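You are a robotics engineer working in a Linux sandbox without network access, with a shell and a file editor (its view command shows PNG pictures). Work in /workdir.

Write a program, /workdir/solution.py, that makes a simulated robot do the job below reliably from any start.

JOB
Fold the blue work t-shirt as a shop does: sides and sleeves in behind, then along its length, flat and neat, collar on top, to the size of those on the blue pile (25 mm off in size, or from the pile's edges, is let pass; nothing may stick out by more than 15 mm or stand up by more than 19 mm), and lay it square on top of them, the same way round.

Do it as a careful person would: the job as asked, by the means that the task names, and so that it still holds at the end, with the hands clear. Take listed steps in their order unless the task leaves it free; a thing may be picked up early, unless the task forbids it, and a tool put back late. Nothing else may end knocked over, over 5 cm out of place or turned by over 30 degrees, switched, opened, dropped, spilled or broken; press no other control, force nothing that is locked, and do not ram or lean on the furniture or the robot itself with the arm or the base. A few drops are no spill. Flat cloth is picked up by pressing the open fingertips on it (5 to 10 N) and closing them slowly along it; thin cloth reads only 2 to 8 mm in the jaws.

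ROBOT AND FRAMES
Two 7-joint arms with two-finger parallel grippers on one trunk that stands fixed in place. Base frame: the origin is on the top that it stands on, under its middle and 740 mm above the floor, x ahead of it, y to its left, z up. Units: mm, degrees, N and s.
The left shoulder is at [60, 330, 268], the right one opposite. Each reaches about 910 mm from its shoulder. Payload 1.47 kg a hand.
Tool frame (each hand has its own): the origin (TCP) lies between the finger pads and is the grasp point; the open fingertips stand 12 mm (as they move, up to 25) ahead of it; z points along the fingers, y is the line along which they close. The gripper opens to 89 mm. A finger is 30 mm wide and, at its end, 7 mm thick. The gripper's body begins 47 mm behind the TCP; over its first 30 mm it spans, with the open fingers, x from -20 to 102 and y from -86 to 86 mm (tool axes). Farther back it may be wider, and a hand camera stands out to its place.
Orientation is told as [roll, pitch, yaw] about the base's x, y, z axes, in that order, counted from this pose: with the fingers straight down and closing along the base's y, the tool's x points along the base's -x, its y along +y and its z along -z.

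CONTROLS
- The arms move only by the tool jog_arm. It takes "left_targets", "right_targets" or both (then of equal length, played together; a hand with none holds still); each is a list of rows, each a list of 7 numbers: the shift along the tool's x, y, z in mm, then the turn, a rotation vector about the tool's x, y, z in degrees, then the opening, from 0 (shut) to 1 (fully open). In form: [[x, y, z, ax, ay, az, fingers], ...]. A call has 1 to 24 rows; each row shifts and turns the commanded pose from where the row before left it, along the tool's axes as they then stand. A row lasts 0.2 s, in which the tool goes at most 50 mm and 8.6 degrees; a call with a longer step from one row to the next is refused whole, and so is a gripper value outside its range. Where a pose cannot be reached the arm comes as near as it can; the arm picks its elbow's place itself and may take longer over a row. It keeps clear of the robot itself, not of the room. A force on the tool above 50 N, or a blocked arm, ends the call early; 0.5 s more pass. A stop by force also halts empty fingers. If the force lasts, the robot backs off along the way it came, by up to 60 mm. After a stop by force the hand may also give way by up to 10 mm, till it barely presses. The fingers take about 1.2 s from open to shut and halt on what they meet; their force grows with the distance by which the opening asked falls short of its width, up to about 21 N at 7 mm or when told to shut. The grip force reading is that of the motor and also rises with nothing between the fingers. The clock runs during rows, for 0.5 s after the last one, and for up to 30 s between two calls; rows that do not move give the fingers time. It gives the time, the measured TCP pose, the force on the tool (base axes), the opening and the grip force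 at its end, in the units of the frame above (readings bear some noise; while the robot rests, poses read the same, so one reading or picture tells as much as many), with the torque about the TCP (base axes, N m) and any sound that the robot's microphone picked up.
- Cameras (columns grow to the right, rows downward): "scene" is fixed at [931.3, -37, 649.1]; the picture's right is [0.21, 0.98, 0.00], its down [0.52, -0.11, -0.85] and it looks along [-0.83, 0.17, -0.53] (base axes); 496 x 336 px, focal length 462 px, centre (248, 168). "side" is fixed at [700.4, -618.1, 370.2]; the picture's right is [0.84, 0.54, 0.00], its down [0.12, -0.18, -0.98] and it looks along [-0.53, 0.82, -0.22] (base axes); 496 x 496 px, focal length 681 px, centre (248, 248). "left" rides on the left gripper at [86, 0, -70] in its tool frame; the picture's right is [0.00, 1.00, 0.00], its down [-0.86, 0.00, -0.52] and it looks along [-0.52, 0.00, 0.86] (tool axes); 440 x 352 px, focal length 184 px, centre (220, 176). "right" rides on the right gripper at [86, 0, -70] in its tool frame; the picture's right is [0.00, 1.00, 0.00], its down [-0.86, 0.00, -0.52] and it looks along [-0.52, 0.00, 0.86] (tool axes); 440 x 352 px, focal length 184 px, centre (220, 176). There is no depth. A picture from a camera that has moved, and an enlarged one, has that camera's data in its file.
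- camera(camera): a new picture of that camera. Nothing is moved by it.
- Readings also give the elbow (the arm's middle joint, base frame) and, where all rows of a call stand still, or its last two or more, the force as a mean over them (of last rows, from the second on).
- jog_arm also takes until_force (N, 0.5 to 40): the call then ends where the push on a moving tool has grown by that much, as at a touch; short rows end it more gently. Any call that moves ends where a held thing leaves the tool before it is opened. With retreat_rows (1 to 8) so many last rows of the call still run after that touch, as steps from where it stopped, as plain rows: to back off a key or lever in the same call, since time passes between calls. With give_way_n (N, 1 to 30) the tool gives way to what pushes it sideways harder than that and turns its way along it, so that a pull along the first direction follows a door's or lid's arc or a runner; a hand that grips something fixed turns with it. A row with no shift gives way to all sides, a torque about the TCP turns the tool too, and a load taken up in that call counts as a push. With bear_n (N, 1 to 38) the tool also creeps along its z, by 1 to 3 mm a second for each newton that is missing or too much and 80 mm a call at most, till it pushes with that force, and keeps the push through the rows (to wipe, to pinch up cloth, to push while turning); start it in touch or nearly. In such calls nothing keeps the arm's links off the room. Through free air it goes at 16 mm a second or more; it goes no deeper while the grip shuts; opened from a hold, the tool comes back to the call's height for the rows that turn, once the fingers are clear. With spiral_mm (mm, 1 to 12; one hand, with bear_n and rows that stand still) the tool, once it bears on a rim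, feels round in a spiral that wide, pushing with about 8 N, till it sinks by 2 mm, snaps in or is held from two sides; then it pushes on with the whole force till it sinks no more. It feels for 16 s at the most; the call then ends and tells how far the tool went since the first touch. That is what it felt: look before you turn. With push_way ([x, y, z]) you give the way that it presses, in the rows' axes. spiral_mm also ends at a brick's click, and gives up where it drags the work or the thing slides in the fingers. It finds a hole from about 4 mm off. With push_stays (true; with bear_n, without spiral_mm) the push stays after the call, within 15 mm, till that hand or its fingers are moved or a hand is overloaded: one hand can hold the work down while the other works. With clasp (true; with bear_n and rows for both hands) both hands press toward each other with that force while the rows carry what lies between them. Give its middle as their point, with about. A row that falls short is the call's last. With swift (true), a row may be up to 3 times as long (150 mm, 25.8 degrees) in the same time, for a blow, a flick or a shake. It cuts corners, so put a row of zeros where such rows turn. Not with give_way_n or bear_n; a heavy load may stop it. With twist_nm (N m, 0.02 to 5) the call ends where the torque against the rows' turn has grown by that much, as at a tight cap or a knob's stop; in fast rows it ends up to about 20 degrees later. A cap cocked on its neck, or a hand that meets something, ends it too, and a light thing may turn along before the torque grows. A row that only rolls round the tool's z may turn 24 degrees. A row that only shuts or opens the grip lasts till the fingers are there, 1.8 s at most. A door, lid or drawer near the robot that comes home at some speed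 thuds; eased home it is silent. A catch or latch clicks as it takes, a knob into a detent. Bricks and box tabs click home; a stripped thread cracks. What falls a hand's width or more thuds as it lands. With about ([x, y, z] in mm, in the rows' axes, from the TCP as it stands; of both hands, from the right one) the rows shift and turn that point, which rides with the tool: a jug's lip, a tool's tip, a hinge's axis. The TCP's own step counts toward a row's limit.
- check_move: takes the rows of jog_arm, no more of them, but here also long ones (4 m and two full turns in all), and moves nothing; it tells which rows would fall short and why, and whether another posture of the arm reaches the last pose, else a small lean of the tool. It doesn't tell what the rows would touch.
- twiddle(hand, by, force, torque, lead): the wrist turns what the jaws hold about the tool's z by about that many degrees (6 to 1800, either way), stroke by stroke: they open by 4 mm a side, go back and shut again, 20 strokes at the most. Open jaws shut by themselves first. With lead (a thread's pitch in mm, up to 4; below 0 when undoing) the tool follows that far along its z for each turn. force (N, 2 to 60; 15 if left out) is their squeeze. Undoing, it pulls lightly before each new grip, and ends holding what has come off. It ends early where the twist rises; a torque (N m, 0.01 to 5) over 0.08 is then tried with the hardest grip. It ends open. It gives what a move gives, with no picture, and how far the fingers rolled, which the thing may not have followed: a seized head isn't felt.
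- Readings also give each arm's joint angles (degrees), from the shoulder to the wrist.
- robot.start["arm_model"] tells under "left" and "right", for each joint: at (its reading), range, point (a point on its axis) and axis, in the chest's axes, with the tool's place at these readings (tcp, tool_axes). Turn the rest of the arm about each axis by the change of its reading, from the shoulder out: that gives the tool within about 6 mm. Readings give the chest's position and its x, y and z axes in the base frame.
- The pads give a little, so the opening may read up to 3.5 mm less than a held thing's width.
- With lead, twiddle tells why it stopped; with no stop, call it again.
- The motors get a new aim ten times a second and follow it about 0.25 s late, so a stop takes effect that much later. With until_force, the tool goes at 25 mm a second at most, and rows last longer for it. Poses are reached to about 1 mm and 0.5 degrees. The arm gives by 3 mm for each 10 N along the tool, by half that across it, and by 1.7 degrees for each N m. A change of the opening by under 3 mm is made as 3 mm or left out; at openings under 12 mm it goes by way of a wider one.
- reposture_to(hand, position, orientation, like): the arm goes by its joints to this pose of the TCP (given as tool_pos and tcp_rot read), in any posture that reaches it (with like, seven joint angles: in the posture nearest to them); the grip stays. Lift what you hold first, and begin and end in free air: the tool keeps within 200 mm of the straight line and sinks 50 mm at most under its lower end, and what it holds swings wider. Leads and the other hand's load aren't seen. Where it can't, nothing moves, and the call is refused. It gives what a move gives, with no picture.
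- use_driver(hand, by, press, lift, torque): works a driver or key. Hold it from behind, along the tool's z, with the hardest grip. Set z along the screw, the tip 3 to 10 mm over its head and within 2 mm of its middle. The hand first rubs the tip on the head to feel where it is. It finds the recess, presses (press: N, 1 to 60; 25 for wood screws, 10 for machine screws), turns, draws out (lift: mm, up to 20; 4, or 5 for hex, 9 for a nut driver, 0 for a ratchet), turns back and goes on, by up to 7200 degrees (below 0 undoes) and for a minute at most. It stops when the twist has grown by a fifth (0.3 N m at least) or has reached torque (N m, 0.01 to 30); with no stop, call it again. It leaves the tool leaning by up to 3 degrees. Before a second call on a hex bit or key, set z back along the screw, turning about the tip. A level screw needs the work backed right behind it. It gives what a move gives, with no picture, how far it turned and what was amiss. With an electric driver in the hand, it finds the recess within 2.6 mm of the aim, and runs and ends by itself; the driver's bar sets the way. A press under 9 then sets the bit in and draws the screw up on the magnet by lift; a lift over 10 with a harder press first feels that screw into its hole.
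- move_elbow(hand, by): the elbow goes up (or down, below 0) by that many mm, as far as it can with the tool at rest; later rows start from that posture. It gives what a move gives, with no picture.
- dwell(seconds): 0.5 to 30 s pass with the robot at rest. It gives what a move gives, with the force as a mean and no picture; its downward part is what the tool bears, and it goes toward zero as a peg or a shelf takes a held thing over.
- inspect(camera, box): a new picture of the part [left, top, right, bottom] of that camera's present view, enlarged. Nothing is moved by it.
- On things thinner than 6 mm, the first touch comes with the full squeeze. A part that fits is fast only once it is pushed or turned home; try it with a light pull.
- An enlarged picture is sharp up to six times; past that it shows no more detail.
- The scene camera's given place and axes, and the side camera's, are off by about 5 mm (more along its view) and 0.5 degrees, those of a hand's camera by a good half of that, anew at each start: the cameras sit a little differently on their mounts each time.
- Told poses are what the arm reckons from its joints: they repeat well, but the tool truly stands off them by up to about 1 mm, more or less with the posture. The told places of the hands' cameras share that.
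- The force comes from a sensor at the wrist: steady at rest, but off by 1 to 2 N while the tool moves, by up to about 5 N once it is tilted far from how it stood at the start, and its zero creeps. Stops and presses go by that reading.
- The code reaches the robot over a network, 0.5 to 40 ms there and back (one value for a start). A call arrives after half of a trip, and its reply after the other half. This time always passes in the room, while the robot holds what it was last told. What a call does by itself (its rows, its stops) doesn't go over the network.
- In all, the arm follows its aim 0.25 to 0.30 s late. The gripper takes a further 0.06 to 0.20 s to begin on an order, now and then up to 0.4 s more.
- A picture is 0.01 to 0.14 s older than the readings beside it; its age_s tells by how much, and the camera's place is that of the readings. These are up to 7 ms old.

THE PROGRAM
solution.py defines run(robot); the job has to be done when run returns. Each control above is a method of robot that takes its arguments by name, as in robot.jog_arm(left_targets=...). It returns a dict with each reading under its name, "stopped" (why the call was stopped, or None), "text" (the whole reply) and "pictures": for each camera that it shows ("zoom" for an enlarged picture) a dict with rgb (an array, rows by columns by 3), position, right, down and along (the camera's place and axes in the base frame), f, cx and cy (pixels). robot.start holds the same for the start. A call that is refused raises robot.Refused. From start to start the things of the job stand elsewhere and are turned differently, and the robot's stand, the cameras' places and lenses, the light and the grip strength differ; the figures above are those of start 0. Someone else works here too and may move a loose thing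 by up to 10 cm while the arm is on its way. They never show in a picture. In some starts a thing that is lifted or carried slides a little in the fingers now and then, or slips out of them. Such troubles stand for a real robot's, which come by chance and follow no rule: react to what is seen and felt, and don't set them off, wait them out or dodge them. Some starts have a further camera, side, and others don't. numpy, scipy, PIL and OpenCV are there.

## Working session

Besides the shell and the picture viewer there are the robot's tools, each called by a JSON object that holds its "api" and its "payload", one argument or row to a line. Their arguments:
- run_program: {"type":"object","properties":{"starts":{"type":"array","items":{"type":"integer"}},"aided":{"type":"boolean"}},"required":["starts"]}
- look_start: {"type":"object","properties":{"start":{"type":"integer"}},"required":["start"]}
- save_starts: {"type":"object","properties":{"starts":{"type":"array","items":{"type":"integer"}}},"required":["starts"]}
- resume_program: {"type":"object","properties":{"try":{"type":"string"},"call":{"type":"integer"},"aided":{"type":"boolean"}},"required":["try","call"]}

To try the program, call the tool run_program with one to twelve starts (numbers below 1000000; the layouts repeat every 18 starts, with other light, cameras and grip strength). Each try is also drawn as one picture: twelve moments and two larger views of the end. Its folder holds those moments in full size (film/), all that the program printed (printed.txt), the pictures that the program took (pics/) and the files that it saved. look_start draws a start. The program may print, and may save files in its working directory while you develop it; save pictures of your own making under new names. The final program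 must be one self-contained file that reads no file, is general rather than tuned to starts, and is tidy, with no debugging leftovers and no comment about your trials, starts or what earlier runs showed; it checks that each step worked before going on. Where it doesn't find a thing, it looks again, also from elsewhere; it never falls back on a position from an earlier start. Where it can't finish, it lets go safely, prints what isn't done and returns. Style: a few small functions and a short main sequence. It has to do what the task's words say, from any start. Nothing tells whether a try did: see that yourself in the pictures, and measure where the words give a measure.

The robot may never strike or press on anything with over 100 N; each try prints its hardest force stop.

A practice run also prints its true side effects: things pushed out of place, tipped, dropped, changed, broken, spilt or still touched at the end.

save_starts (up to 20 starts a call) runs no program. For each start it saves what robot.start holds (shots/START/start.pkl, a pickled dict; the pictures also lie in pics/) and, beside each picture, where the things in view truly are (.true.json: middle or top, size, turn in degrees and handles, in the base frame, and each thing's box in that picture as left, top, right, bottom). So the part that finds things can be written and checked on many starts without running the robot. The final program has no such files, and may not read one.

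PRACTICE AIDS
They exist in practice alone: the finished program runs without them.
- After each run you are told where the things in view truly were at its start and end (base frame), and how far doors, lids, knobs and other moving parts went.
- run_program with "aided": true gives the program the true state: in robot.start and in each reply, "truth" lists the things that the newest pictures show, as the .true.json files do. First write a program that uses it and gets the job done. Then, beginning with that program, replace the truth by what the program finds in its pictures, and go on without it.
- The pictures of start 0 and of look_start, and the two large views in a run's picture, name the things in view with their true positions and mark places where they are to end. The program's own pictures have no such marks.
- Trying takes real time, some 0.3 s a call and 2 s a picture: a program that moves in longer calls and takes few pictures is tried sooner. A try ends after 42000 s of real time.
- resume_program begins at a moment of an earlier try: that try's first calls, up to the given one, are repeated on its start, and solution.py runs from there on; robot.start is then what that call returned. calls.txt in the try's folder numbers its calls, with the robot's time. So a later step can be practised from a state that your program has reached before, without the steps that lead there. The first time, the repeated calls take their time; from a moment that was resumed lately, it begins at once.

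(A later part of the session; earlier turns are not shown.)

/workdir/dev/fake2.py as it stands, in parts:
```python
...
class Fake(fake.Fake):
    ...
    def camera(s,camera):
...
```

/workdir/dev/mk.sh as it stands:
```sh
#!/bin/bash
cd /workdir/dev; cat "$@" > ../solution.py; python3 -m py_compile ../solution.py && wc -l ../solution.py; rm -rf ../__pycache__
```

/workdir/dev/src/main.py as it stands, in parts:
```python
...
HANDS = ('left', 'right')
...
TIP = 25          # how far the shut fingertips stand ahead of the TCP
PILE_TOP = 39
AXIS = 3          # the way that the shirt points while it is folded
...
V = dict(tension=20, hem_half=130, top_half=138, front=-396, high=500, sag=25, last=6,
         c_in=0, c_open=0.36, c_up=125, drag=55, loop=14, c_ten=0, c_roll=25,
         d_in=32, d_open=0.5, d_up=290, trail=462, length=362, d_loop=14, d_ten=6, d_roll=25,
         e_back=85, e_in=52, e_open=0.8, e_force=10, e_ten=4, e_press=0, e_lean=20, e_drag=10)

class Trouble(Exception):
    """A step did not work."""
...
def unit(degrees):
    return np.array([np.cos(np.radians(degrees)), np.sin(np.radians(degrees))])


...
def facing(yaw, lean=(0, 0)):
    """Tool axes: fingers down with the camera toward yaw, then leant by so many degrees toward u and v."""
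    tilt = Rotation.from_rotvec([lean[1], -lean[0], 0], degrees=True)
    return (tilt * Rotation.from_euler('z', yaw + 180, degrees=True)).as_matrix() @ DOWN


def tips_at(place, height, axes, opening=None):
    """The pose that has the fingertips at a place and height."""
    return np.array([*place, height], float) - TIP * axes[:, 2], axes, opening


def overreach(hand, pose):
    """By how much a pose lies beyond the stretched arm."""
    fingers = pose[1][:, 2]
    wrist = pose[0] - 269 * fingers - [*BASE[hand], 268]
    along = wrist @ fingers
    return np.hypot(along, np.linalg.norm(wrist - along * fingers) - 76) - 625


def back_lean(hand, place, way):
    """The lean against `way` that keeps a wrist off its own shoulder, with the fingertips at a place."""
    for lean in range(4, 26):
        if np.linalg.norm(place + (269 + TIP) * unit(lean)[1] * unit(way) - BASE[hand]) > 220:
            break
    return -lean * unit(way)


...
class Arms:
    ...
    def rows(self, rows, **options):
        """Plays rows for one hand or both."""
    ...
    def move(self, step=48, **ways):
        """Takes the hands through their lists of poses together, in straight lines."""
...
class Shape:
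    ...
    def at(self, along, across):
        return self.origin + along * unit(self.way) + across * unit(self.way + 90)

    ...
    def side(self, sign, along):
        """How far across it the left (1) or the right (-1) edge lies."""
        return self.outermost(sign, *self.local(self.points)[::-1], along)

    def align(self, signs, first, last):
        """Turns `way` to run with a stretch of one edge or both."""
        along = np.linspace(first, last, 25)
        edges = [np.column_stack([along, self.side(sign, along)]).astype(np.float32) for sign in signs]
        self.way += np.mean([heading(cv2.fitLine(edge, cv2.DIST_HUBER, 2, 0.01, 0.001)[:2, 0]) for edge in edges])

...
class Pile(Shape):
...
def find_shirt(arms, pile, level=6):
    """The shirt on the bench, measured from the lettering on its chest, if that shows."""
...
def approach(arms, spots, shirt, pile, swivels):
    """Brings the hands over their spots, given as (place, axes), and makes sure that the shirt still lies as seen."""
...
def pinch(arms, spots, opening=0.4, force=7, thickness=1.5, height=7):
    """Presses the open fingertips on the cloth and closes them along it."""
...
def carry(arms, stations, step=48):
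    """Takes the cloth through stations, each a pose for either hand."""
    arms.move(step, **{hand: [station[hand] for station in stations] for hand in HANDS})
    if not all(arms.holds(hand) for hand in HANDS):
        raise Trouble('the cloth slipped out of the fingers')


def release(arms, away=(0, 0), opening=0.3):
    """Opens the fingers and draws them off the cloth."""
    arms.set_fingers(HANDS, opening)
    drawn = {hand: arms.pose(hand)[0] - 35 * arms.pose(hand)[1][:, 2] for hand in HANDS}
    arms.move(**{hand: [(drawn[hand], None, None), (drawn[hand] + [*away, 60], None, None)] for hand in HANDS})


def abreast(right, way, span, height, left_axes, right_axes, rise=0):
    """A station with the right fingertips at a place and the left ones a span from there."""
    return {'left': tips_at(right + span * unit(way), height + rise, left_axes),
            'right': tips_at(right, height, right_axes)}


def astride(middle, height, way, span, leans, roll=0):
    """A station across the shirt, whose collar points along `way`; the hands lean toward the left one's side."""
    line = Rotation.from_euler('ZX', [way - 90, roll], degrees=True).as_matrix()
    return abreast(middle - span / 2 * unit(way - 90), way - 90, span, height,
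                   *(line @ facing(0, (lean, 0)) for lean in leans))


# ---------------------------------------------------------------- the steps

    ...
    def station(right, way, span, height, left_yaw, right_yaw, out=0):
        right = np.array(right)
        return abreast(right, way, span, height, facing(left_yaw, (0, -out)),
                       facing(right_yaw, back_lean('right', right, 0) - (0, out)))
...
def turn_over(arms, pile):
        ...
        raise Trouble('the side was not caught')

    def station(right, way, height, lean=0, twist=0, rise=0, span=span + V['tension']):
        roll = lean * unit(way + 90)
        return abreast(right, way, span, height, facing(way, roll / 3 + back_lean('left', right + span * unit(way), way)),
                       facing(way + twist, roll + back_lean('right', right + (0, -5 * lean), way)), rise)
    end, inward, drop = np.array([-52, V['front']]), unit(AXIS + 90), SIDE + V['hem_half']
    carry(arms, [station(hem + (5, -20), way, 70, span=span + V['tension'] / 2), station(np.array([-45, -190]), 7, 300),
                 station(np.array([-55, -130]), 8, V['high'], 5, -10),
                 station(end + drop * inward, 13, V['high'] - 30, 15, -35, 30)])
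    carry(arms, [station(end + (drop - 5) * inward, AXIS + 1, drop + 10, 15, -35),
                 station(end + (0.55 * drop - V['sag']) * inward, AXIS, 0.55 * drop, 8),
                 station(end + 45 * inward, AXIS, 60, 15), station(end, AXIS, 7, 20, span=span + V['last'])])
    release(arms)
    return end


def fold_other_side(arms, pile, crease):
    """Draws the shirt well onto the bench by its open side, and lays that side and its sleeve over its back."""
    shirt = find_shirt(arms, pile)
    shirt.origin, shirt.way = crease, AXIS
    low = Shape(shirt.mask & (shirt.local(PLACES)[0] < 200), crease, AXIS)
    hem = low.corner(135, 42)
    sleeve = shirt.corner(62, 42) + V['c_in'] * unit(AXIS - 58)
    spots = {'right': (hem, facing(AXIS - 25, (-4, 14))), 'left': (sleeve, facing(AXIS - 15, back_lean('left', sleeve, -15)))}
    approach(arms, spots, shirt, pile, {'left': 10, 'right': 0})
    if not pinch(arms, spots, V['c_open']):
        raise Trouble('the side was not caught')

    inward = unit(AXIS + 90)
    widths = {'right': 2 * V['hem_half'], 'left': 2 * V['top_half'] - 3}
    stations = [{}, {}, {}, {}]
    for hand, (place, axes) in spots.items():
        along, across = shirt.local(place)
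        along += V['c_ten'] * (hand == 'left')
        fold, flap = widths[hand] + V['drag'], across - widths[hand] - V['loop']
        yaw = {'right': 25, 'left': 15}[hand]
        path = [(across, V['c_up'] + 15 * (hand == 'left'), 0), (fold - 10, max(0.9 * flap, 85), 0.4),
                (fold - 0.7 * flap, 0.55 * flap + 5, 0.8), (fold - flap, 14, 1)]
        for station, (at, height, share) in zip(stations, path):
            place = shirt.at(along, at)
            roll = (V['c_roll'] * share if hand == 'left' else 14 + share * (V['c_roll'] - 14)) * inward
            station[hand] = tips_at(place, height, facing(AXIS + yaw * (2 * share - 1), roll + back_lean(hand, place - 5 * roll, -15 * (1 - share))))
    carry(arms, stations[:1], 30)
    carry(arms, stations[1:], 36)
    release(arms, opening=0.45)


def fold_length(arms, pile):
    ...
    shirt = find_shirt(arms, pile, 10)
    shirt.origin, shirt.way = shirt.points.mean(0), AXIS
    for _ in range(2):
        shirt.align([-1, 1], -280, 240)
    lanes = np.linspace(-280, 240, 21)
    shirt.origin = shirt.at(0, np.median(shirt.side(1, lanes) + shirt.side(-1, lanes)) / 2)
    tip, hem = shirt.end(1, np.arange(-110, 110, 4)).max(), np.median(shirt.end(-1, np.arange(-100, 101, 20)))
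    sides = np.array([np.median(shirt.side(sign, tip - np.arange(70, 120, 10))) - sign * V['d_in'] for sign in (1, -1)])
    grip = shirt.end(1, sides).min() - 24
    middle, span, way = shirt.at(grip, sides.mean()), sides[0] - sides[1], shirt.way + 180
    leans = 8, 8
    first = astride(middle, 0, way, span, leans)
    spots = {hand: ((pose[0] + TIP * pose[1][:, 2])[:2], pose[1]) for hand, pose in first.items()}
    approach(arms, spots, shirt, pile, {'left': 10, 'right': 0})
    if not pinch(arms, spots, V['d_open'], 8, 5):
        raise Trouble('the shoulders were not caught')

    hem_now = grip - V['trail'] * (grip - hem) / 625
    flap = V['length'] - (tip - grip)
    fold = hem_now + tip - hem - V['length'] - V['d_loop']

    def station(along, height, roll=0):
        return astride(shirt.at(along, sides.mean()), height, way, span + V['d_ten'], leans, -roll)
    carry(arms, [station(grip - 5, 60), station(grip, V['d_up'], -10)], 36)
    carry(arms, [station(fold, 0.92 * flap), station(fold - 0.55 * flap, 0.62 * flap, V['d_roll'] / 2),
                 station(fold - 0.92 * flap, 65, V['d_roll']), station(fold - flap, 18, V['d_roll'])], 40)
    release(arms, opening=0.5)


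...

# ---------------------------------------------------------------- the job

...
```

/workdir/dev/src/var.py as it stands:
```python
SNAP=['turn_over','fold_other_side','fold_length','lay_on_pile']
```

```bash
cd /workdir/dev; sed -n 312,356p src/main.py; cat fake.py
```

```text
            reason = trouble
    raise reason


def find_shirt(arms, pile, level=6):
    """The shirt on the bench, measured from the lettering on its chest, if that shows."""
    for shift in ((0, 0), (50, 25), (-30, -25)):
        collar_end = arms.look('left', np.add((560, 80), shift), 440, level)
        hem_end = arms.look('right', np.add((200, -295), shift), 440, level)
        colours = np.where(PLACES[..., :1] > 310, collar_end, hem_end)
        mask = largest(is_blue(colours) & ~pile.covers(PLACES, 8))
        if mask.sum() > 15000:
            return Shape(mask, *find_print(colours, mask))
    raise Trouble('the shirt is not in view')


def heap_corners(heap):
    """Where to pinch the sleeve, farthest from the heap's point, and the hem corner beside it; and the heap's way."""
    hull = cv2.convexHull(heap.points.astype(np.float32))[:, 0]
    chords = np.linalg.norm(hull[:, None] - hull, axis=2)
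    ends = hull[list(np.unravel_index(chords.argmax(), chords.shape))]
    sleeve, point = sorted(ends, key=lambda end: np.linalg.norm(end - heap.points.mean(0)))
    way = heading(point - sleeve)
    beside = heap.points[(heap.points - sleeve) @ unit(way - 90) > 70]
    if not (480 < chords.max() < 620 and abs(way) < 50 and len(beside)):
        raise Trouble('no sleeve and hem corner lie free')
    hem = beside[np.argmax(beside @ unit(way - 135))]

    def inside(corner, radius):
        return heap.points[np.linalg.norm(heap.points - corner, axis=1) < radius].mean(0)
    return inside(sleeve, 60) + 6 * unit(way + 90), inside(hem, 42) + 3 * unit(way + 90), way


# ---------------------------------------------------------------- handling cloth

def approach(arms, spots, shirt, pile, swivels):
    """Brings the hands over their spots, given as (place, axes), and makes sure that the shirt still lies as seen."""
    for hand, (place, axes) in spots.items():
        arms.reposture(hand, tips_at(place, 120, axes), swivels[hand])
    for hand, (place, _) in spots.items():
        colours = arms.top_view(hand, 6)
        near = (np.linalg.norm(PLACES - place, axis=-1) < 90) & (colours.min(-1) >= 1) & ~pile.covers(PLACES, 20)
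        if np.mean(is_blue(colours)[near] != shirt.mask[near]) > 0.2:
            raise Trouble('the shirt has been moved')

"""kinematic stand-in for the robot"""
import sys; sys.path.insert(0,'/workdir/dev')
from lib import Kin,ori,rpy,Rot,np,pickle,UV
B=Rot.from_euler('z',45,degrees=True).as_matrix()
def segd(a,b,c,d):
    t=np.linspace(0,1,9)[:,None]; P=a+(b-a)*t; e=d-c
    s=np.clip(((P-c)@e)/max(e@e,1e-9),0,1)[:,None]
    return np.linalg.norm(P-(c+e*s),axis=1).min()
def caps(k,q,g):
    p,R,P,A=k.fk(q); w=28+30*g
    off=P[4]-A[4]*((P[4]-P[3])@A[4])
    base=P[0]*[1,1,0]
    return {'col':(base,P[0],63),'sho':(P[1],P[1]-75*A[1],55),'up':(P[1]+.45*(P[2]-P[1]),P[2],52),'up2':(P[1]-85*A[1],P[1]+.5*(P[2]-P[1])-60*A[1],40),'elb':(P[3],P[3]+75*A[3],48),'f2':(P[4]+60*A[5],P[4]+60*A[5]+110*A[4],35),
      'fore':(off,P[4],48),'wri':(P[4]-25*A[5],P[4]+25*A[5],45),'w2':(P[4],P[6],42),'hand':(P[6],p-80*R[:,2],45),
      'body':(p-55*R[:,2]-w*R[:,1],p-55*R[:,2]+w*R[:,1],25),'cam':(p-75*R[:,2],p-75*R[:,2]+88*R[:,0],24),'fing':(p-30*R[:,2],p+12*R[:,2],16)}
POLE=B@[-14,28,0]
class Fake:
    class Refused(Exception): pass
    def __init__(s,n,verbose=True):
        s.start=pickle.load(open(f'/workdir/shots/{n}/start.pkl','rb')); s.n=n
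        s.k={h:Kin(s.start,h) for h in ('left','right')}
        s.q={h:np.array(s.start[h+'_joint angles']) for h in s.k}; s.g={h:1. for h in s.k}
        s.cmd={h:s.k[h].fk(s.q[h])[:2] for h in s.k}; s.t=0; s.verbose=verbose; s.calls=0; s.tag=''; s.worst={}; s.hist=[]
        import json,glob
        T={}
        for f in glob.glob(f'/workdir/shots/{n}/pics/*.true.json'):
            for t in json.load(open(f))['things']: T[(t['name'],tuple(t['centre']))]=t
        s.start['truth']=list(T.values()); s.reset()
    def reset(s): s.m={'wall':(1e9,''),'back':(1e9,''),'arms':(1e9,''),'self':(1e9,''),'pole':(1e9,''),'lim':(1e9,''),'short':(0,'')}
    def low(s,k,v,t):
        if v<s.m[k][0]: s.m[k]=(v,t)
    def check(s):
        C={h:caps(s.k[h],s.q[h],s.g[h]) for h in s.k}
        s.hist.append((s.tag,{h:s.q[h].copy() for h in s.k},dict(s.g)))
        for n,(a,b,r) in C['left'].items(): s.low('wall',425-max(UV(a)[1],UV(b)[1])-r,n)
        for n,(a,b,r) in C['right'].items(): s.low('back',450+min(UV(a)[0],UV(b)[0])-r,n)
        for n,(a,b,r) in C['left'].items():
            for n2,(c,d,r2) in C['right'].items():
                if np.linalg.norm(a+b-c-d)<900: s.low('arms',segd(a,b,c,d)-r-r2,f'L{n}-R{n2}')
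        for h in C:
            for n in ('wri','w2','hand','body','cam','fing'):
                for n2 in ('col','sho','up'):
                    a,b,r=C[h][n]; c,d,r2=C[h][n2]; s.low('self',segd(a,b,c,d)-r-r2,f'{h[0]} {n}-{n2}')
            for n,(a,b,r) in C[h].items():
                s.low('pole',segd(a,b,POLE,POLE+[0,0,900])-20-r+(45 if n in('f2','elb','fore','up','up2') else 0),f'{h[0]} {n}')
            d=np.minimum(s.q[h]-s.k[h].lim[:,0],s.k[h].lim[:,1]-s.q[h]); s.low('lim',d.min(),f'{h[0]} J{d.argmin()+1}')
    def reply(s,name):
        s.calls+=1; r={'stopped':None,'time':round(s.t,1),'text':'','pictures':{},'truth':s.start['truth']}
        for h in s.k:
            p,R,P,A=s.k[h].fk(s.q[h])
            r.update({h+'_tool_pos':p,h+'_tcp_rot':rpy(R),h+'_gripper_width':max(13 if s.tag in ('e2','lay_on_pile') else 3.2,s.g[h]*88.9),h+'_wrist_force':[0,0,0],h+'_joint angles':s.q[h].round(1).tolist(),h+'_elbow':P[3],h+'_grasp_force':0})
        if name:
            bad={k:v for k,v in s.m.items() if v[0]<{'wall':30,'back':-100,'arms':20,'self':12,'pole':33,'lim':1.5,'short':-3}[k]}
            for k,v in s.m.items():
                if v[0]<s.worst.get(k,(1e9,))[0]: s.worst[k]=(round(v[0]),v[1],s.tag)
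            if s.verbose>1 or (s.verbose and bad):
                print(f'{s.calls:3d} {s.t:5.1f} {s.tag:10s}',*[f"{h[0]}{np.round(B.T@r[h+'_tool_pos']).astype(int).tolist()} q{np.round(s.q[h]).astype(int).tolist()}" for h in s.k],*[f'!{k} {v[0]:.0f} {v[1]}' for k,v in bad.items()])
        s.reset(); return r
    def jog_arm(s,left_targets=None,right_targets=None,**kw):
        T={h:t for h,t in (('left',left_targets),('right',right_targets)) if t}
        n=len(next(iter(T.values()))); assert 1<=n<=24 and all(len(t)==n for t in T.values())
        f=3 if kw.get('swift') else 1
        for i in range(n):
            for h,t in T.items():
                r=np.array(t[i]); assert np.linalg.norm(r[:3])<=50*f and np.linalg.norm(r[3:6])<=8.6*f and 0<=r[6]<=1,r
                for _ in range(2):
                    p,R=s.cmd[h]; s.cmd[h]=(p+R@r[:3]/2,R)
                    R2=R@Rot.from_rotvec(r[3:6]*(_+1)/2,degrees=True).as_matrix()
                    s.q[h],ok=s.k[h].ik(s.cmd[h][0],R2,s.q[h],25,0)
                s.cmd[h]=(s.cmd[h][0],R2); s.g[h]=r[6]
                s.low('short',-np.linalg.norm(s.k[h].fk(s.q[h])[0]-s.cmd[h][0]),h)
            s.check()
        s.t+=.2*n+.5+(2.3 if 'bear_n' in kw else 0)
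        for h in T: s.cmd[h]=s.k[h].fk(s.q[h])[:2]
        return s.reply('jog')
    def reposture_to(s,hand,position,orientation,like):
        s.q[hand],ok=s.k[hand].ik(np.array(position),ori(*orientation),like,200); assert ok
        s.cmd[hand]=s.k[hand].fk(s.q[hand])[:2]; s.t+=2.2; s.check(); return s.reply('rep')
    def move_elbow(s,hand,by):
        k=s.k[hand]; p,R=s.cmd[hand]; q=s.q[hand]; z0=k.fk(q)[2][3][2]; q0=q.copy()
        for it in range(150):
            pc,Rc,P,A=k.fk(q); J=np.vstack([np.cross(A,pc-P).T/250,A.T]); n=np.linalg.svd(J)[2][-1]
            g=sum(n[i]*np.cross(A[i],P[3]-P[i])[2] for i in range(3))*np.sign(by)
            q2,ok=k.ik(p,R,q+np.sign(g)*n*3,20,0)
            z=k.fk(q2)[2][3][2]
            if not ok or (z-P[3][2])*np.sign(by)<0.6 or abs(z-z0)>abs(by): break
            q=q2; s.q[hand]=q
            if it%4==0: s.check()
        s.check(); s.t+=1+np.abs(q-q0).max()/60; return s.reply('elbow')
    def dwell(s,seconds): s.t+=seconds; return s.reply('')
    def camera(s,camera):
        r=s.reply('')
        if camera in s.k:
            p,R=s.k[camera].fk(s.q[camera])[:2]
            pic={'position':p+R@[86,0,-70],'right':R@[0,1,0],'down':R@[-.857,0,-.516],'along':R@[-.516,0,.857],'f':184,'cx':220,'cy':176,'rgb':np.zeros((352,440,3),np.uint8)}
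        else: pic=s.start['pictures'][camera]
        r['pictures']={camera:pic}; return r
    def inspect(s,camera,box):
        r=s.camera(camera); r['pictures']={'zoom':r['pictures'][camera]}; return r
```

```bash
cd /workdir/dev; python3 fake2.py 1 1 2>&1 | cut -c1-260 | tail -90
```

```text
Traceback (most recent call last):
  File "/workdir/dev/fake2.py", line 51, in <module>
    try: G['run'](f)
         ~~~~~~~~^^^
  File "<string>", line 622, in run
  File "<string>", line 602, in attempt
  File "<string>", line 670, in g
  File "<string>", line 520, in fold_length
  File "<string>", line 350, in approach
  File "<string>", line 176, in reposture
  File "<string>", line 654, in call
  File "<string>", line 120, in call
  File "/workdir/dev/fake.py", line 77, in reposture_to
    s.q[hand],ok=s.k[hand].ik(np.array(position),ori(*orientation),like,200); assert ok
                                                                                     ^^
AssertionError
start 1
   # PILE [770.6 -84. ] 8.9 274 351
   # LAYOUT 1 {'tension': 20, 'hem_half': 130, 'top_half': 138, 'front': -396, 'high': 500, 'sag': 25, 'last': 6, 'c_in': 0, 'c_open': 0.36, 'c_up': 125, 'drag': 55, 'loop': 14, 'c_ten': 0, 'c_roll': 25, 'd_in': 32, 'd_open': 0.5, 'd_up': 290, 'trail': 462, 'l
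 20  36.8 spread     l[449, 86, 130] q[-24, -34, 3, 163, 9, 67, 4] r[-59, -77, 131] q[64, -42, 33, 163, 30, 64, 28] !pole 32 r body
 21  39.0 find_shirt l[550, 116, 336] q[-55, -47, 0, 143, 31, 82, -89] r[-59, -77, 131] q[64, -42, 33, 163, 30, 64, 28] !pole 32 r body
 31  54.2 turn_over  l[524, 109, 525] q[-36, -22, 7, 86, 0, 122, 28] r[-68, -33, 494] q[65, -38, 14, 105, 26, 109, 62] !pole 15 r body
 32  58.1 turn_over  l[544, -368, 32] q[1, 52, 27, 77, -22, 65, 79] r[-50, -404, 30] q[56, -34, -74, 167, -34, 50, -30] !pole 17 r body
 43  70.0 fold_other_side l[405, 82, 31] q[-18, -28, 14, 179, 17, 41, 12] r[-70, -62, 31] q[116, -21, -13, 180, 32, 12, 50] !pole 33 r body !lim 0 r J4
 44  73.6 fold_other_side l[405, 82, 31] q[-18, -28, 14, 179, 17, 41, 12] r[-70, -62, 31] q[116, -21, -13, 180, 32, 12, 50] !pole 33 r body !lim 1 r J4
 45  75.1 fold_other_side l[405, 82, 164] q[-21, -54, 10, 166, 11, 79, 14] r[-67, -63, 149] q[96, -49, -7, 172, 17, 53, 58] !lim 1 r J4
 46  77.8 fold_other_side l[418, -222, 37] q[-10, 38, 42, 108, -26, 72, 109] r[-58, -159, 35] q[95, -32, -53, 180, 2, 39, -24] !self -12 r wri-sho !lim 1 r J4
 47  78.5 fold_other_side l[418, -222, 37] q[-10, 38, 42, 108, -26, 72, 109] r[-58, -159, 35] q[95, -32, -53, 180, 2, 39, -24] !self -12 r wri-sho !lim 1 r J4
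 48  79.6 fold_other_side l[420, -236, 128] q[-11, 31, 46, 101, -21, 84, 106] r[-47, -173, 125] q[81, -53, -39, 173, -2, 67, -13] !self 6 r wri-sho
86 {'wall': (44, 'elb', 'fold_other_side'), 'back': (-54, 'up', 'turn_over'), 'arms': (20, 'Lbody-Rf2', 'spread'), 'self': (-12, 'r wri-sho', 'fold_other_side'), 'pole': (15, 'r body', 'turn_over'), 'lim': (0, 'r J4', 'fold_other_side'), 'short': (0, 'left', '
```

View /workdir/start0/pics/000_scene.png

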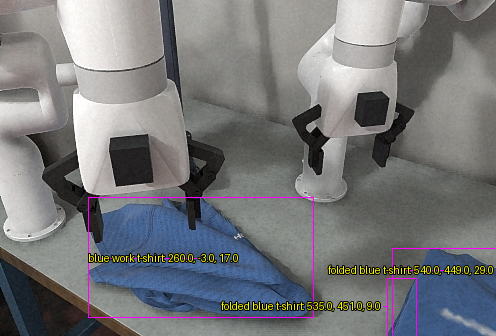

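```bash
cd /workdir/dev; python3 - <<'E'
s=open('src/main.py').read()
s=s.replace("""                 station(np.array([-55, -130]), 8, V['high'], 5, -10),
                 station(end + drop * inward, 13, V['high'] - 30, 15, -35, 30)])
    carry(arms, [station(end + (drop - 5) * inward, AXIS + 1, drop + 10, 15, -35),
                 station(end + (0.55 * drop - V['sag']) * inward, AXIS, 0.55 * drop, 8),""","""                 station(np.array([-55, -130]), 8, V['high'], 15, -10),
                 station(end + drop * inward, 13, V['high'] - 30, 32, -20, 30)])
    carry(arms, [station(end + (drop - 5) * inward, AXIS + 1, drop + 10, 32, -10),
                 station(end + (0.55 * drop - V['sag']) * inward, AXIS, 0.55 * drop, 8),""")
s=s.replace("""spots = {'right': (hem, facing(AXIS - 25, (-4, 14)))""","""spots = {'right': (hem, facing(AXIS - V['c_yaw'], (-10, 12)))""")
s=s.replace("""yaw = {'right': 25, 'left': 15}[hand]""","""yaw = {'right': V['c_yaw'], 'left': 15}[hand]""")
s=s.replace("""            roll = (V['c_roll'] * share if hand == 'left' else 14 + share * (V['c_roll'] - 14)) * inward
            station[hand] = tips_at(place, height, facing(AXIS + yaw * (2 * share - 1), roll + back_lean(hand, place - 5 * roll, -15 * (1 - share))))""",
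"""            lean = V['c_roll'] * share * inward + back_lean(hand, place, -15) if hand == 'left' else (-10 - 14 * share, 12)
            station[hand] = tips_at(place, height, facing(AXIS + yaw * (2 * share - 1), lean))""")
s=s.replace("c_in=0,","c_in=0, c_yaw=10,")
s=s.replace("first = astride(middle, 0, way, span, leans)\n","first = astride(middle, 0, way, span, leans, -20)\n")
s=s.replace("""[station(grip - 5, 60), station(grip, V['d_up'], -10)], 36)
    carry(arms, [station(fold, 0.92 * flap), station(fold - 0.55 * flap, 0.62 * flap, V['d_roll'] / 2),""","""[station(grip - 5, 60, 20), station(grip, V['d_up'], 20)], 36)
    carry(arms, [station(fold, 0.92 * flap, 15), station(fold - 0.55 * flap, 0.62 * flap, V['d_roll']),""")
s=s.replace("d_roll=25","d_roll=10")
open('src/main.py','w').write(s)
E
./mk.sh src/main.py src/wrap.py src/var.py; python3 fake2.py 2 1 2>&1 | cut -c1-230 | tail -n +22
```

```text
725 ../solution.py
 25  43.4 turn_over  l[550, 116, 336] q[-55, -47, 0, 143, 31, 82, -89] r[-63, -168, 144] q[78, -51, 0, 169, 5, 74, 21]
 26  45.6 turn_over  l[512, -69, 145] q[-22, -18, 25, 148, 10, 49, 50] r[-63, -168, 144] q[78, -51, 0, 169, 5, 74, 21]
 29  46.9 turn_over  l[512, -69, 32] q[-26, 2, 28, 154, -3, 24, 59] r[-63, -168, 31] q[80, -27, 0, 179, 8, 41, 18]
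 30  50.5 turn_over  l[512, -69, 32] q[-26, 2, 28, 154, -3, 24, 59] r[-63, -168, 31] q[80, -27, 0, 179, 8, 41, 18]
 31  54.2 turn_over  l[525, 106, 525] q[-36, -20, 10, 84, -4, 124, 30] r[-62, -38, 490] q[70, -38, 1, 113, 37, 109, 44] !pole 25 r body
 32  58.1 turn_over  l[544, -368, 32] q[1, 52, 27, 77, -22, 65, 79] r[-50, -404, 30] q[52, -29, -69, 168, -27, 47, -35] !pole 28 r body
 33  58.8 turn_over  l[544, -368, 32] q[1, 52, 27, 77, -22, 65, 79] r[-50, -404, 30] q[52, -29, -69, 168, -27, 47, -35]
 34  59.9 turn_over  l[547, -371, 126] q[1, 46, 28, 71, -19, 76, 77] r[-47, -416, 123] q[43, -46, -52, 161, -23, 72, -30]
 35  62.1 find_shirt l[550, 116, 336] q[-55, -47, 0, 143, 31, 82, -89] r[-47, -416, 123] q[43, -46, -52, 161, -23, 72, -30]
 37  64.3 find_shirt l[550, 116, 336] q[-55, -47, 0, 143, 31, 82, -89] r[207, -332, 336] q[21, -4, 0, 105, 25, 96, -125]
 39  66.5 fold_other_side l[550, 116, 336] q[-55, -47, 0, 143, 31, 82, -89] r[-67, -61, 144] q[93, -44, 0, 169, 19, 55, 44] !pole 30 r body
 40  68.7 fold_other_side l[405, 82, 144] q[-20, -52, 10, 169, 11, 75, 14] r[-67, -61, 144] q[93, -44, 0, 169, 19, 55, 44] !pole 30 r body
 43  70.0 fold_other_side l[405, 82, 31] q[-18, -28, 14, 179, 17, 41, 12] r[-67, -61, 31] q[106, -17, -7, 175, 37, 22, 27] !pole 28 r body
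 44  73.6 fold_other_side l[405, 82, 31] q[-18, -28, 14, 179, 17, 41, 12] r[-67, -61, 31] q[106, -17, -7, 175, 37, 22, 27] !pole 28 r body
 45  75.1 fold_other_side l[405, 82, 164] q[-21, -54, 10, 166, 11, 79, 14] r[-67, -62, 149] q[93, -45, 0, 169, 19, 56, 44]
 46  77.8 fold_other_side l[418, -222, 36] q[-9, 39, 42, 107, -27, 74, 110] r[-56, -153, 36] q[91, -20, -28, 173, 15, 44, -4]
 47  78.5 fold_other_side l[418, -222, 36] q[-9, 39, 42, 107, -27, 74, 110] r[-56, -153, 36] q[91, -20, -28, 173, 15, 44, -4]
 48  79.6 fold_other_side l[420, -237, 128] q[-10, 32, 46, 100, -21, 86, 107] r[-42, -160, 128] q[83, -38, -23, 166, 6, 68, 6]
 49  81.8 find_shirt l[550, 116, 336] q[-55, -47, 0, 143, 31, 82, -89] r[-42, -160, 128] q[83, -38, -23, 166, 6, 68, 6]
 51  84.0 find_shirt l[550, 116, 336] q[-55, -47, 0, 143, 31, 82, -89] r[207, -332, 336] q[21, -4, 0, 105, 25, 96, -125]
 53  86.2 fold_length l[523, -76, 143] q[2, -15, 10, 149, -27, 46, 171] r[207, -332, 336] q[21, -4, 0, 105, 25, 96, -125]
 54  88.4 fold_length l[523, -76, 143] q[2, -15, 10, 149, -27, 46, 171] r[536, -287, 143] q[42, 43, 0, 76, 15, 43, -108]
 57  89.9 fold_length l[523, -76, 30] q[-97, -15, 109, 153, -22, 21, 173] r[536, -287, 30] q[41, 53, 2, 77, 17, 32, -111] !lim 0 l J7
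 58  93.7 fold_length l[523, -76, 30] q[-97, -15, 109, 153, -22, 21, 173] r[536, -287, 30] q[41, 53, 2, 77, 17, 32, -111]
   # TROUBLE fold_length the shoulders were not caught
the shoulders were not caught
 59  94.6 let_go     l[523, -104, 83] q[-67, -8, 81, 148, -24, 34, 174] r[536, -287, 83] q[41, 48, 1, 78, 16, 37, -109] !lim 0 l J7
 60  95.3 let_go     l[523, -104, 83] q[-67, -8, 81, 148, -24, 34, 174] r[536, -287, 83] q[41, 48, 1, 78, 16, 37, -109] !lim 1 l J7
 61  96.4 let_go     l[511, -110, 176] q[-39, -24, 55, 143, -3, 49, 155] r[524, -293, 176] q[41, 38, 0, 78, 15, 46, -108]
 62  98.6 find_shirt l[550, 116, 336] q[-55, -47, 0, 143, 31, 82, -89] r[524, -293, 176] q[41, 38, 0, 78, 15, 46, -108]
 64 100.8 find_shirt l[550, 116, 336] q[-55, -47, 0, 143, 31, 82, -89] r[207, -332, 336] q[21, -4, 0, 105, 25, 96, -125]
 66 103.0 fold_length l[523, -76, 143] q[2, -15, 10, 149, -27, 46, 171] r[207, -332, 336] q[21, -4, 0, 105, 25, 96, -125]
 67 105.2 fold_length l[523, -76, 143] q[2, -15, 10, 149, -27, 46, 171] r[536, -287, 143] q[42, 43, 0, 76, 15, 43, -108]
 70 106.7 fold_length l[523, -76, 30] q[-97, -15, 109, 153, -22, 21, 173] r[536, -287, 30] q[41, 53, 2, 77, 17, 32, -111] !lim 0 l J7
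 71 110.5 fold_length l[523, -76, 30] q[-97, -15, 109, 153, -22, 21, 173] r[536, -287, 30] q[41, 53, 2, 77, 17, 32, -111]
   # TROUBLE fold_length the shoulders were not caught
the shoulders were not caught
 72 111.4 let_go     l[523, -104, 83] q[-67, -8, 81, 148, -24, 34, 174] r[536, -287, 83] q[41, 48, 1, 78, 16, 37, -109] !lim 0 l J7
 73 112.1 let_go     l[523, -104, 83] q[-67, -8, 81, 148, -24, 34, 174] r[536, -287, 83] q[41, 48, 1, 78, 16, 37, -109] !lim 1 l J7
 74 113.2 let_go     l[511, -110, 176] q[-39, -24, 55, 143, -3, 49, 155] r[524, -293, 176] q[41, 38, 0, 78, 15, 46, -108]
Not done: the shoulders were not caught
113 {'wall': (44, 'elb', 'fold_other_side'), 'back': (-52, 'up', 'turn_over'), 'arms': (20, 'Lbody-Rf2', 'spread'), 'self': (27, 'r wri-sho', 'turn_over'), 'pole': (25, 'r body', 'turn_over'), 'lim': (0, 'l J7', 'fold_length'), 's
```

```bash
cd /workdir/dev; python3 - <<'E'
s=open('src/main.py').read()
a=s.index("def astride("); b=s.index("# ---------------------------------------------------------------- the steps")
s=s[:a]+'''def astride(middle, height, way, span, splay, leans):
    """A station with the hands either side of a place, the left one toward `way`. Their cameras face each other,
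    but for the splay, and each leans toward its camera."""
    yaws = way + 180 + splay, way - splay
    return abreast(middle - span / 2 * unit(way), way, span, height,
                   *(facing(yaw, lean * unit(yaw)) for yaw, lean in zip(yaws, leans)))


def spots_of(station):
    return {hand: ((position + TIP * axes[:, 2])[:2], axes) for hand, (position, axes, _) in station.items()}


'''+s[b:]
a=s.index("    grip = shirt.end(1, sides).min() - 24"); b=s.index("# ---------------------------------------------------------------- the job")
s=s[:a]+'''    grip = shirt.end(1, sides).min() - V['d_back']
    span, way = sides[0] - sides[1], shirt.way + 90

    def station(along, height, lean, span=span + V['d_ten']):
        return astride(shirt.at(along, sides.mean()), height, way, span, V['d_splay'], (0, lean))
    lean = V['d_lean']
    spots = spots_of(station(grip, 0, lean, span))
    approach(arms, spots, shirt, pile, {'left': 10, 'right': 0})
    if not pinch(arms, spots, V['d_open'], 8, 3):
        raise Trouble('the shoulders were not caught')

    hem_now = grip - V['trail'] * (grip - hem) / 625
    flap = V['length'] - (tip - grip)
    fold = hem_now + tip - hem - V['length'] - V['d_loop']
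    carry(arms, [station(grip - 5, 60, lean), station(grip, V['d_up'], lean)], 36)
    carry(arms, [station(fold, 0.92 * flap, lean), station(fold - 0.55 * flap, 0.65 * flap, 12),
                 station(fold - flap + V['d_over'], 70, 12), station(fold - flap, 18, 12)], 40)
    release(arms, opening=0.5)


def drape(pile, length, span):
    """Stations that set the hanging shirt's fold on the pile's and lay it down toward the collars."""
    hang = length - V['e_back'] - V['e_pleat']
    fold, end = 9 - length / 2, V['e_drag'] + length / 2 - V['e_back']
    path = [(fold - 5, hang + 35), (fold, hang), (fold + 0.25 * hang, 0.87 * hang), (fold + 0.62 * hang, 0.58 * hang),
            (end - 8, 62), (end, 17)]
    stations = [astride(pile.at(along, 0), PILE_TOP + height, pile.way - 90, span, V['e_splay'], (0, 0)) for along, height in path]
    tilt = Rotation.from_rotvec([*(V['e_lean'] * unit(pile.way + 180)), 0], degrees=True).as_matrix()
    for station in stations:
        position, axes, _ = station['right']
        tips = position + TIP * axes[:, 2]
        station['right'] = tips_at(tips[:2], tips[2], tilt @ axes)
    return stations


def reach_shift(pile):
    """How far the pile has to come toward the right arm."""
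    stations, toward = drape(pile, V['length'], 275 - 2 * V['e_in']), np.array([*unit(pile.way + 90), 0])
    for travel in range(0, 300, 5):
        if all(overreach('right', (station['right'][0] + travel * toward, station['right'][1])) < -8 for station in stations):
            break
    return travel * toward[:2]


def lay_on_pile(arms, pile):
    """Pinches all layers at the collar end, carries the shirt hanging from there and lays it on the pile."""
    shirt = find_shirt(arms, pile, 16)
    shirt.origin, shirt.way = shirt.points.mean(0), AXIS + 180
    for _ in range(2):
        shirt.align([-1, 1], -130, 100)
    lanes = np.linspace(-130, 100, 21)
    shirt.origin = shirt.at(0, np.median(shirt.side(1, lanes) + shirt.side(-1, lanes)) / 2)
    tip, fold = shirt.end(1, np.arange(-110, 110, 4)).max(), np.median(shirt.end(-1, np.arange(-100, 101, 20)))
    span, way = np.median(shirt.side(1, lanes) - shirt.side(-1, lanes)) - 2 * V['e_in'], shirt.way - 90

    def station(along, height, turn=0, span=span + V['e_ten']):
        return astride(shirt.at(tip - V['e_back'] + along, 0), height, way + turn, span, V['e_splay'], V['e_leans'])
    spots = spots_of(station(0, 0, 0, span))
    approach(arms, spots, shirt, pile, {'left': V['e_swivel'], 'right': 0})
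    if not pinch(arms, spots, V['e_open'], V['e_force'], 8, 22):
        print('not all layers were caught')

    stations = drape(pile, tip - fold, span + V['e_ten'])
    carry(arms, [station(-15, 70), station(-120, 220), station(-230, 330, -15), stations[0]], 40)
    carry(arms, stations[1:], 32)
    if V['e_press']:
        arms.rows({hand: [[0, 0, 0, 0, 0, 0, now] for now in np.linspace(0, V['e_open'], 6)] for hand in HANDS}, bear_n=V['e_press'])
    release(arms, opening=V['e_open'])
    arms.move(right=[tips_at((250, -300), 220, facing(0))])


'''+s[b:]
s=s.replace("d_in=32, d_open=0.5,","d_in=26, d_back=26, d_splay=90, d_lean=14, d_over=5, d_open=0.4,").replace(" d_roll=10,","")
s=s.replace("e_back=85, e_in=52,","e_back=85, e_in=30, e_splay=15, e_leans=(-8, 20), e_swivel=0, e_pleat=20,")
open('src/main.py','w').write(s)
s=open('fake.py').read()
s=s.replace("13 if s.tag in ('e2','lay_on_pile') else 3.2","13 if s.tag in ('e2','lay_on_pile','fold_length') else 3.2")
open('fake.py','w').write(s)
E
./mk.sh src/main.py src/wrap.py src/var.py; python3 fake2.py 2 1 2>&1 | cut -c1-230 | tail -n +44
```

```text
734 ../solution.py
 57  89.9 fold_length l[526, -66, 32] q[-10, 3, 11, 152, -1, 25, 50] r[534, -290, 31] q[44, 55, 0, 71, 2, 40, -6]
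 58  93.5 fold_length l[526, -66, 32] q[-10, 3, 11, 152, -1, 25, 50] r[534, -290, 31] q[44, 55, 0, 71, 2, 40, -6]
 59  95.8 fold_length l[526, -63, 315] q[-10, -24, 8, 126, 3, 78, 46] r[534, -293, 314] q[43, 56, 0, 23, 1, 88, -5]
 60  99.7 fold_length l[60, -92, 43] q[-7, -33, 95, 148, 54, 43, 92] r[69, -322, 42] q[41, -21, -9, 180, 2, 10, -18] !wall -5 up !pole 0 l wri !lim 1 r J4
 61 100.4 fold_length l[60, -92, 43] q[-7, -33, 95, 148, 54, 43, 92] r[69, -322, 42] q[41, -21, -9, 180, 2, 10, -18] !pole 0 l wri !lim 1 r J4
 62 101.5 fold_length l[60, -92, 138] q[10, -40, 69, 145, 44, 61, 97] r[62, -322, 137] q[36, -50, -5, 175, 0, 44, -16] !wall 27 up !pole 2 l wri !lim 1 r J4
 63 103.7 find_pile  l[760, 96, 396] q[-48, -5, 0, 101, 31, 78, -83] r[62, -322, 137] q[36, -50, -5, 175, 0, 44, -16]
   # PILE [770.6 -84. ] 8.9 274 351
 65 105.9 push_pile  l[948, -56, 145] q[-24, 54, 0, 52, -3, 70, 31] r[62, -322, 137] q[36, -50, -5, 175, 0, 44, -16]
 66 107.4 push_pile  l[948, -56, 22] q[-24, 61, 0, 59, -3, 55, 32] r[62, -322, 137] q[36, -50, -5, 175, 0, 44, -16]
 67 111.7 push_pile  l[730, -90, 22] q[-11, 28, -1, 118, -7, 30, 48] r[62, -322, 137] q[36, -50, -5, 175, 0, 44, -16]
 68 113.0 push_pile  l[755, -86, 155] q[-14, 17, 0, 109, -5, 50, 43] r[62, -322, 137] q[36, -50, -5, 175, 0, 44, -16]
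   # PUSH [-193.  -30.]
 69 115.2 find_pile  l[760, 96, 396] q[-48, -5, 0, 101, 31, 78, -83] r[62, -322, 137] q[36, -50, -5, 175, 0, 44, -16]
   # PILE [ 578.2 -113.9] 8.8 274 351
 71 117.4 find_shirt l[550, 116, 336] q[-55, -47, 0, 143, 31, 82, -89] r[62, -322, 137] q[36, -50, -5, 175, 0, 44, -16]
 73 119.6 find_shirt l[550, 116, 336] q[-55, -47, 0, 143, 31, 82, -89] r[207, -332, 336] q[21, -4, 0, 105, 25, 96, -125]
 75 121.8 lay_on_pile l[102, -108, 145] q[72, -13, 0, 144, 7, 55, 41] r[207, -332, 336] q[21, -4, 0, 105, 25, 96, -125]
 76 124.0 lay_on_pile l[102, -108, 145] q[72, -13, 0, 144, 7, 55, 41] r[111, -319, 143] q[25, -23, 0, 156, 25, 54, -114]
 79 125.3 lay_on_pile l[102, -108, 47] q[73, 1, 0, 149, 10, 35, 38] r[111, -319, 45] q[29, -6, -1, 159, 37, 34, -127]
 80 129.7 lay_on_pile l[102, -108, 47] q[73, 1, 0, 149, 10, 35, 38] r[111, -319, 45] q[29, -6, -1, 159, 37, 34, -127]
 81 134.6 lay_on_pile l[708, -267, 344] q[18, 45, -44, 40, 30, 103, -120] r[492, -300, 342] q[41, 27, 1, 69, 4, 65, 2] !arms 1 Lcam-Rcam
 82 138.3 lay_on_pile l[667, 1, 81] q[39, 14, -58, 135, 18, 39, -144] r[450, -32, 79] q[67, 40, 0, 93, -9, 28, 35]
 83 139.0 lay_on_pile l[667, 1, 81] q[39, 14, -58, 135, 18, 39, -144] r[450, -32, 79] q[67, 40, 0, 93, -9, 28, 35]
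 84 140.1 lay_on_pile l[667, 1, 176] q[46, -7, -64, 129, -8, 54, -124] r[438, -34, 172] q[67, 29, 1, 93, -8, 38, 33]
 85 142.0 lay_on_pile l[667, 1, 176] q[46, -7, -64, 129, -8, 54, -124] r[250, -300, 245] q[48, -6, -6, 121, -1, 65, -3]
 86 144.2 check      l[544, 81, 396] q[-47, -47, 0, 134, 30, 86, -78] r[250, -300, 245] q[48, -6, -6, 121, -1, 65, -3]
over [ -0. -10.  -2.  -3.] (None, 0)
 88 146.4 stereo     l[432, -40, 235] q[28, -61, 0, 168, -29, 57, 66] r[250, -300, 245] q[48, -6, -6, 121, -1, 65, -3] !wall -63 up
 89 147.1 stereo     l[432, -40, 235] q[28, -61, 0, 168, -29, 57, 66] r[250, -300, 245] q[48, -6, -6, 121, -1, 65, -3] !wall -63 up
 90 148.2 stereo     l[570, -19, 235] q[16, -45, -22, 161, -44, 40, 50] r[250, -300, 245] q[48, -6, -6, 121, -1, 65, -3] !wall -54 elb
 91 149.3 stereo     l[588, -138, 235] q[23, -19, -17, 144, -40, 33, 60] r[250, -300, 245] q[48, -6, -6, 121, -1, 65, -3] !wall 11 elb
 92 150.4 stereo     l[450, -159, 235] q[30, -28, -1, 150, -37, 45, 78] r[250, -300, 245] q[48, -6, -6, 121, -1, 65, -3]
 93 152.6 push_pile  l[392, -143, 144] q[33, -16, 0, 149, -20, 48, -79] r[250, -300, 245] q[48, -6, -6, 121, -1, 65, -3]
 94 154.1 push_pile  l[392, -143, 21] q[30, 5, -1, 152, -37, 25, -63] r[250, -300, 245] q[48, -6, -6, 121, -1, 65, -3]
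 95 158.4 push_pile  l[614, -108, 21] q[8, 16, -10, 139, -31, 18, -99] r[250, -300, 245] q[48, -6, -6, 121, -1, 65, -3]
 96 159.7 push_pile  l[589, -112, 154] q[10, -5, -7, 139, -21, 40, -108] r[250, -300, 245] q[48, -6, -6, 121, -1, 65, -3]
   # PUSH [192.  30.]
160 {'wall': (-63, 'up', 'stereo'), 'back': (-52, 'up', 'turn_over'), 'arms': (1, 'Lcam-Rcam', 'lay_on_pile'), 'self': (27, 'r wri-sho', 'turn_over'), 'pole': (0, 'l wri', 'fold_length'), 'lim': (1, 'r J4', 'fold_length'), 'short'
```

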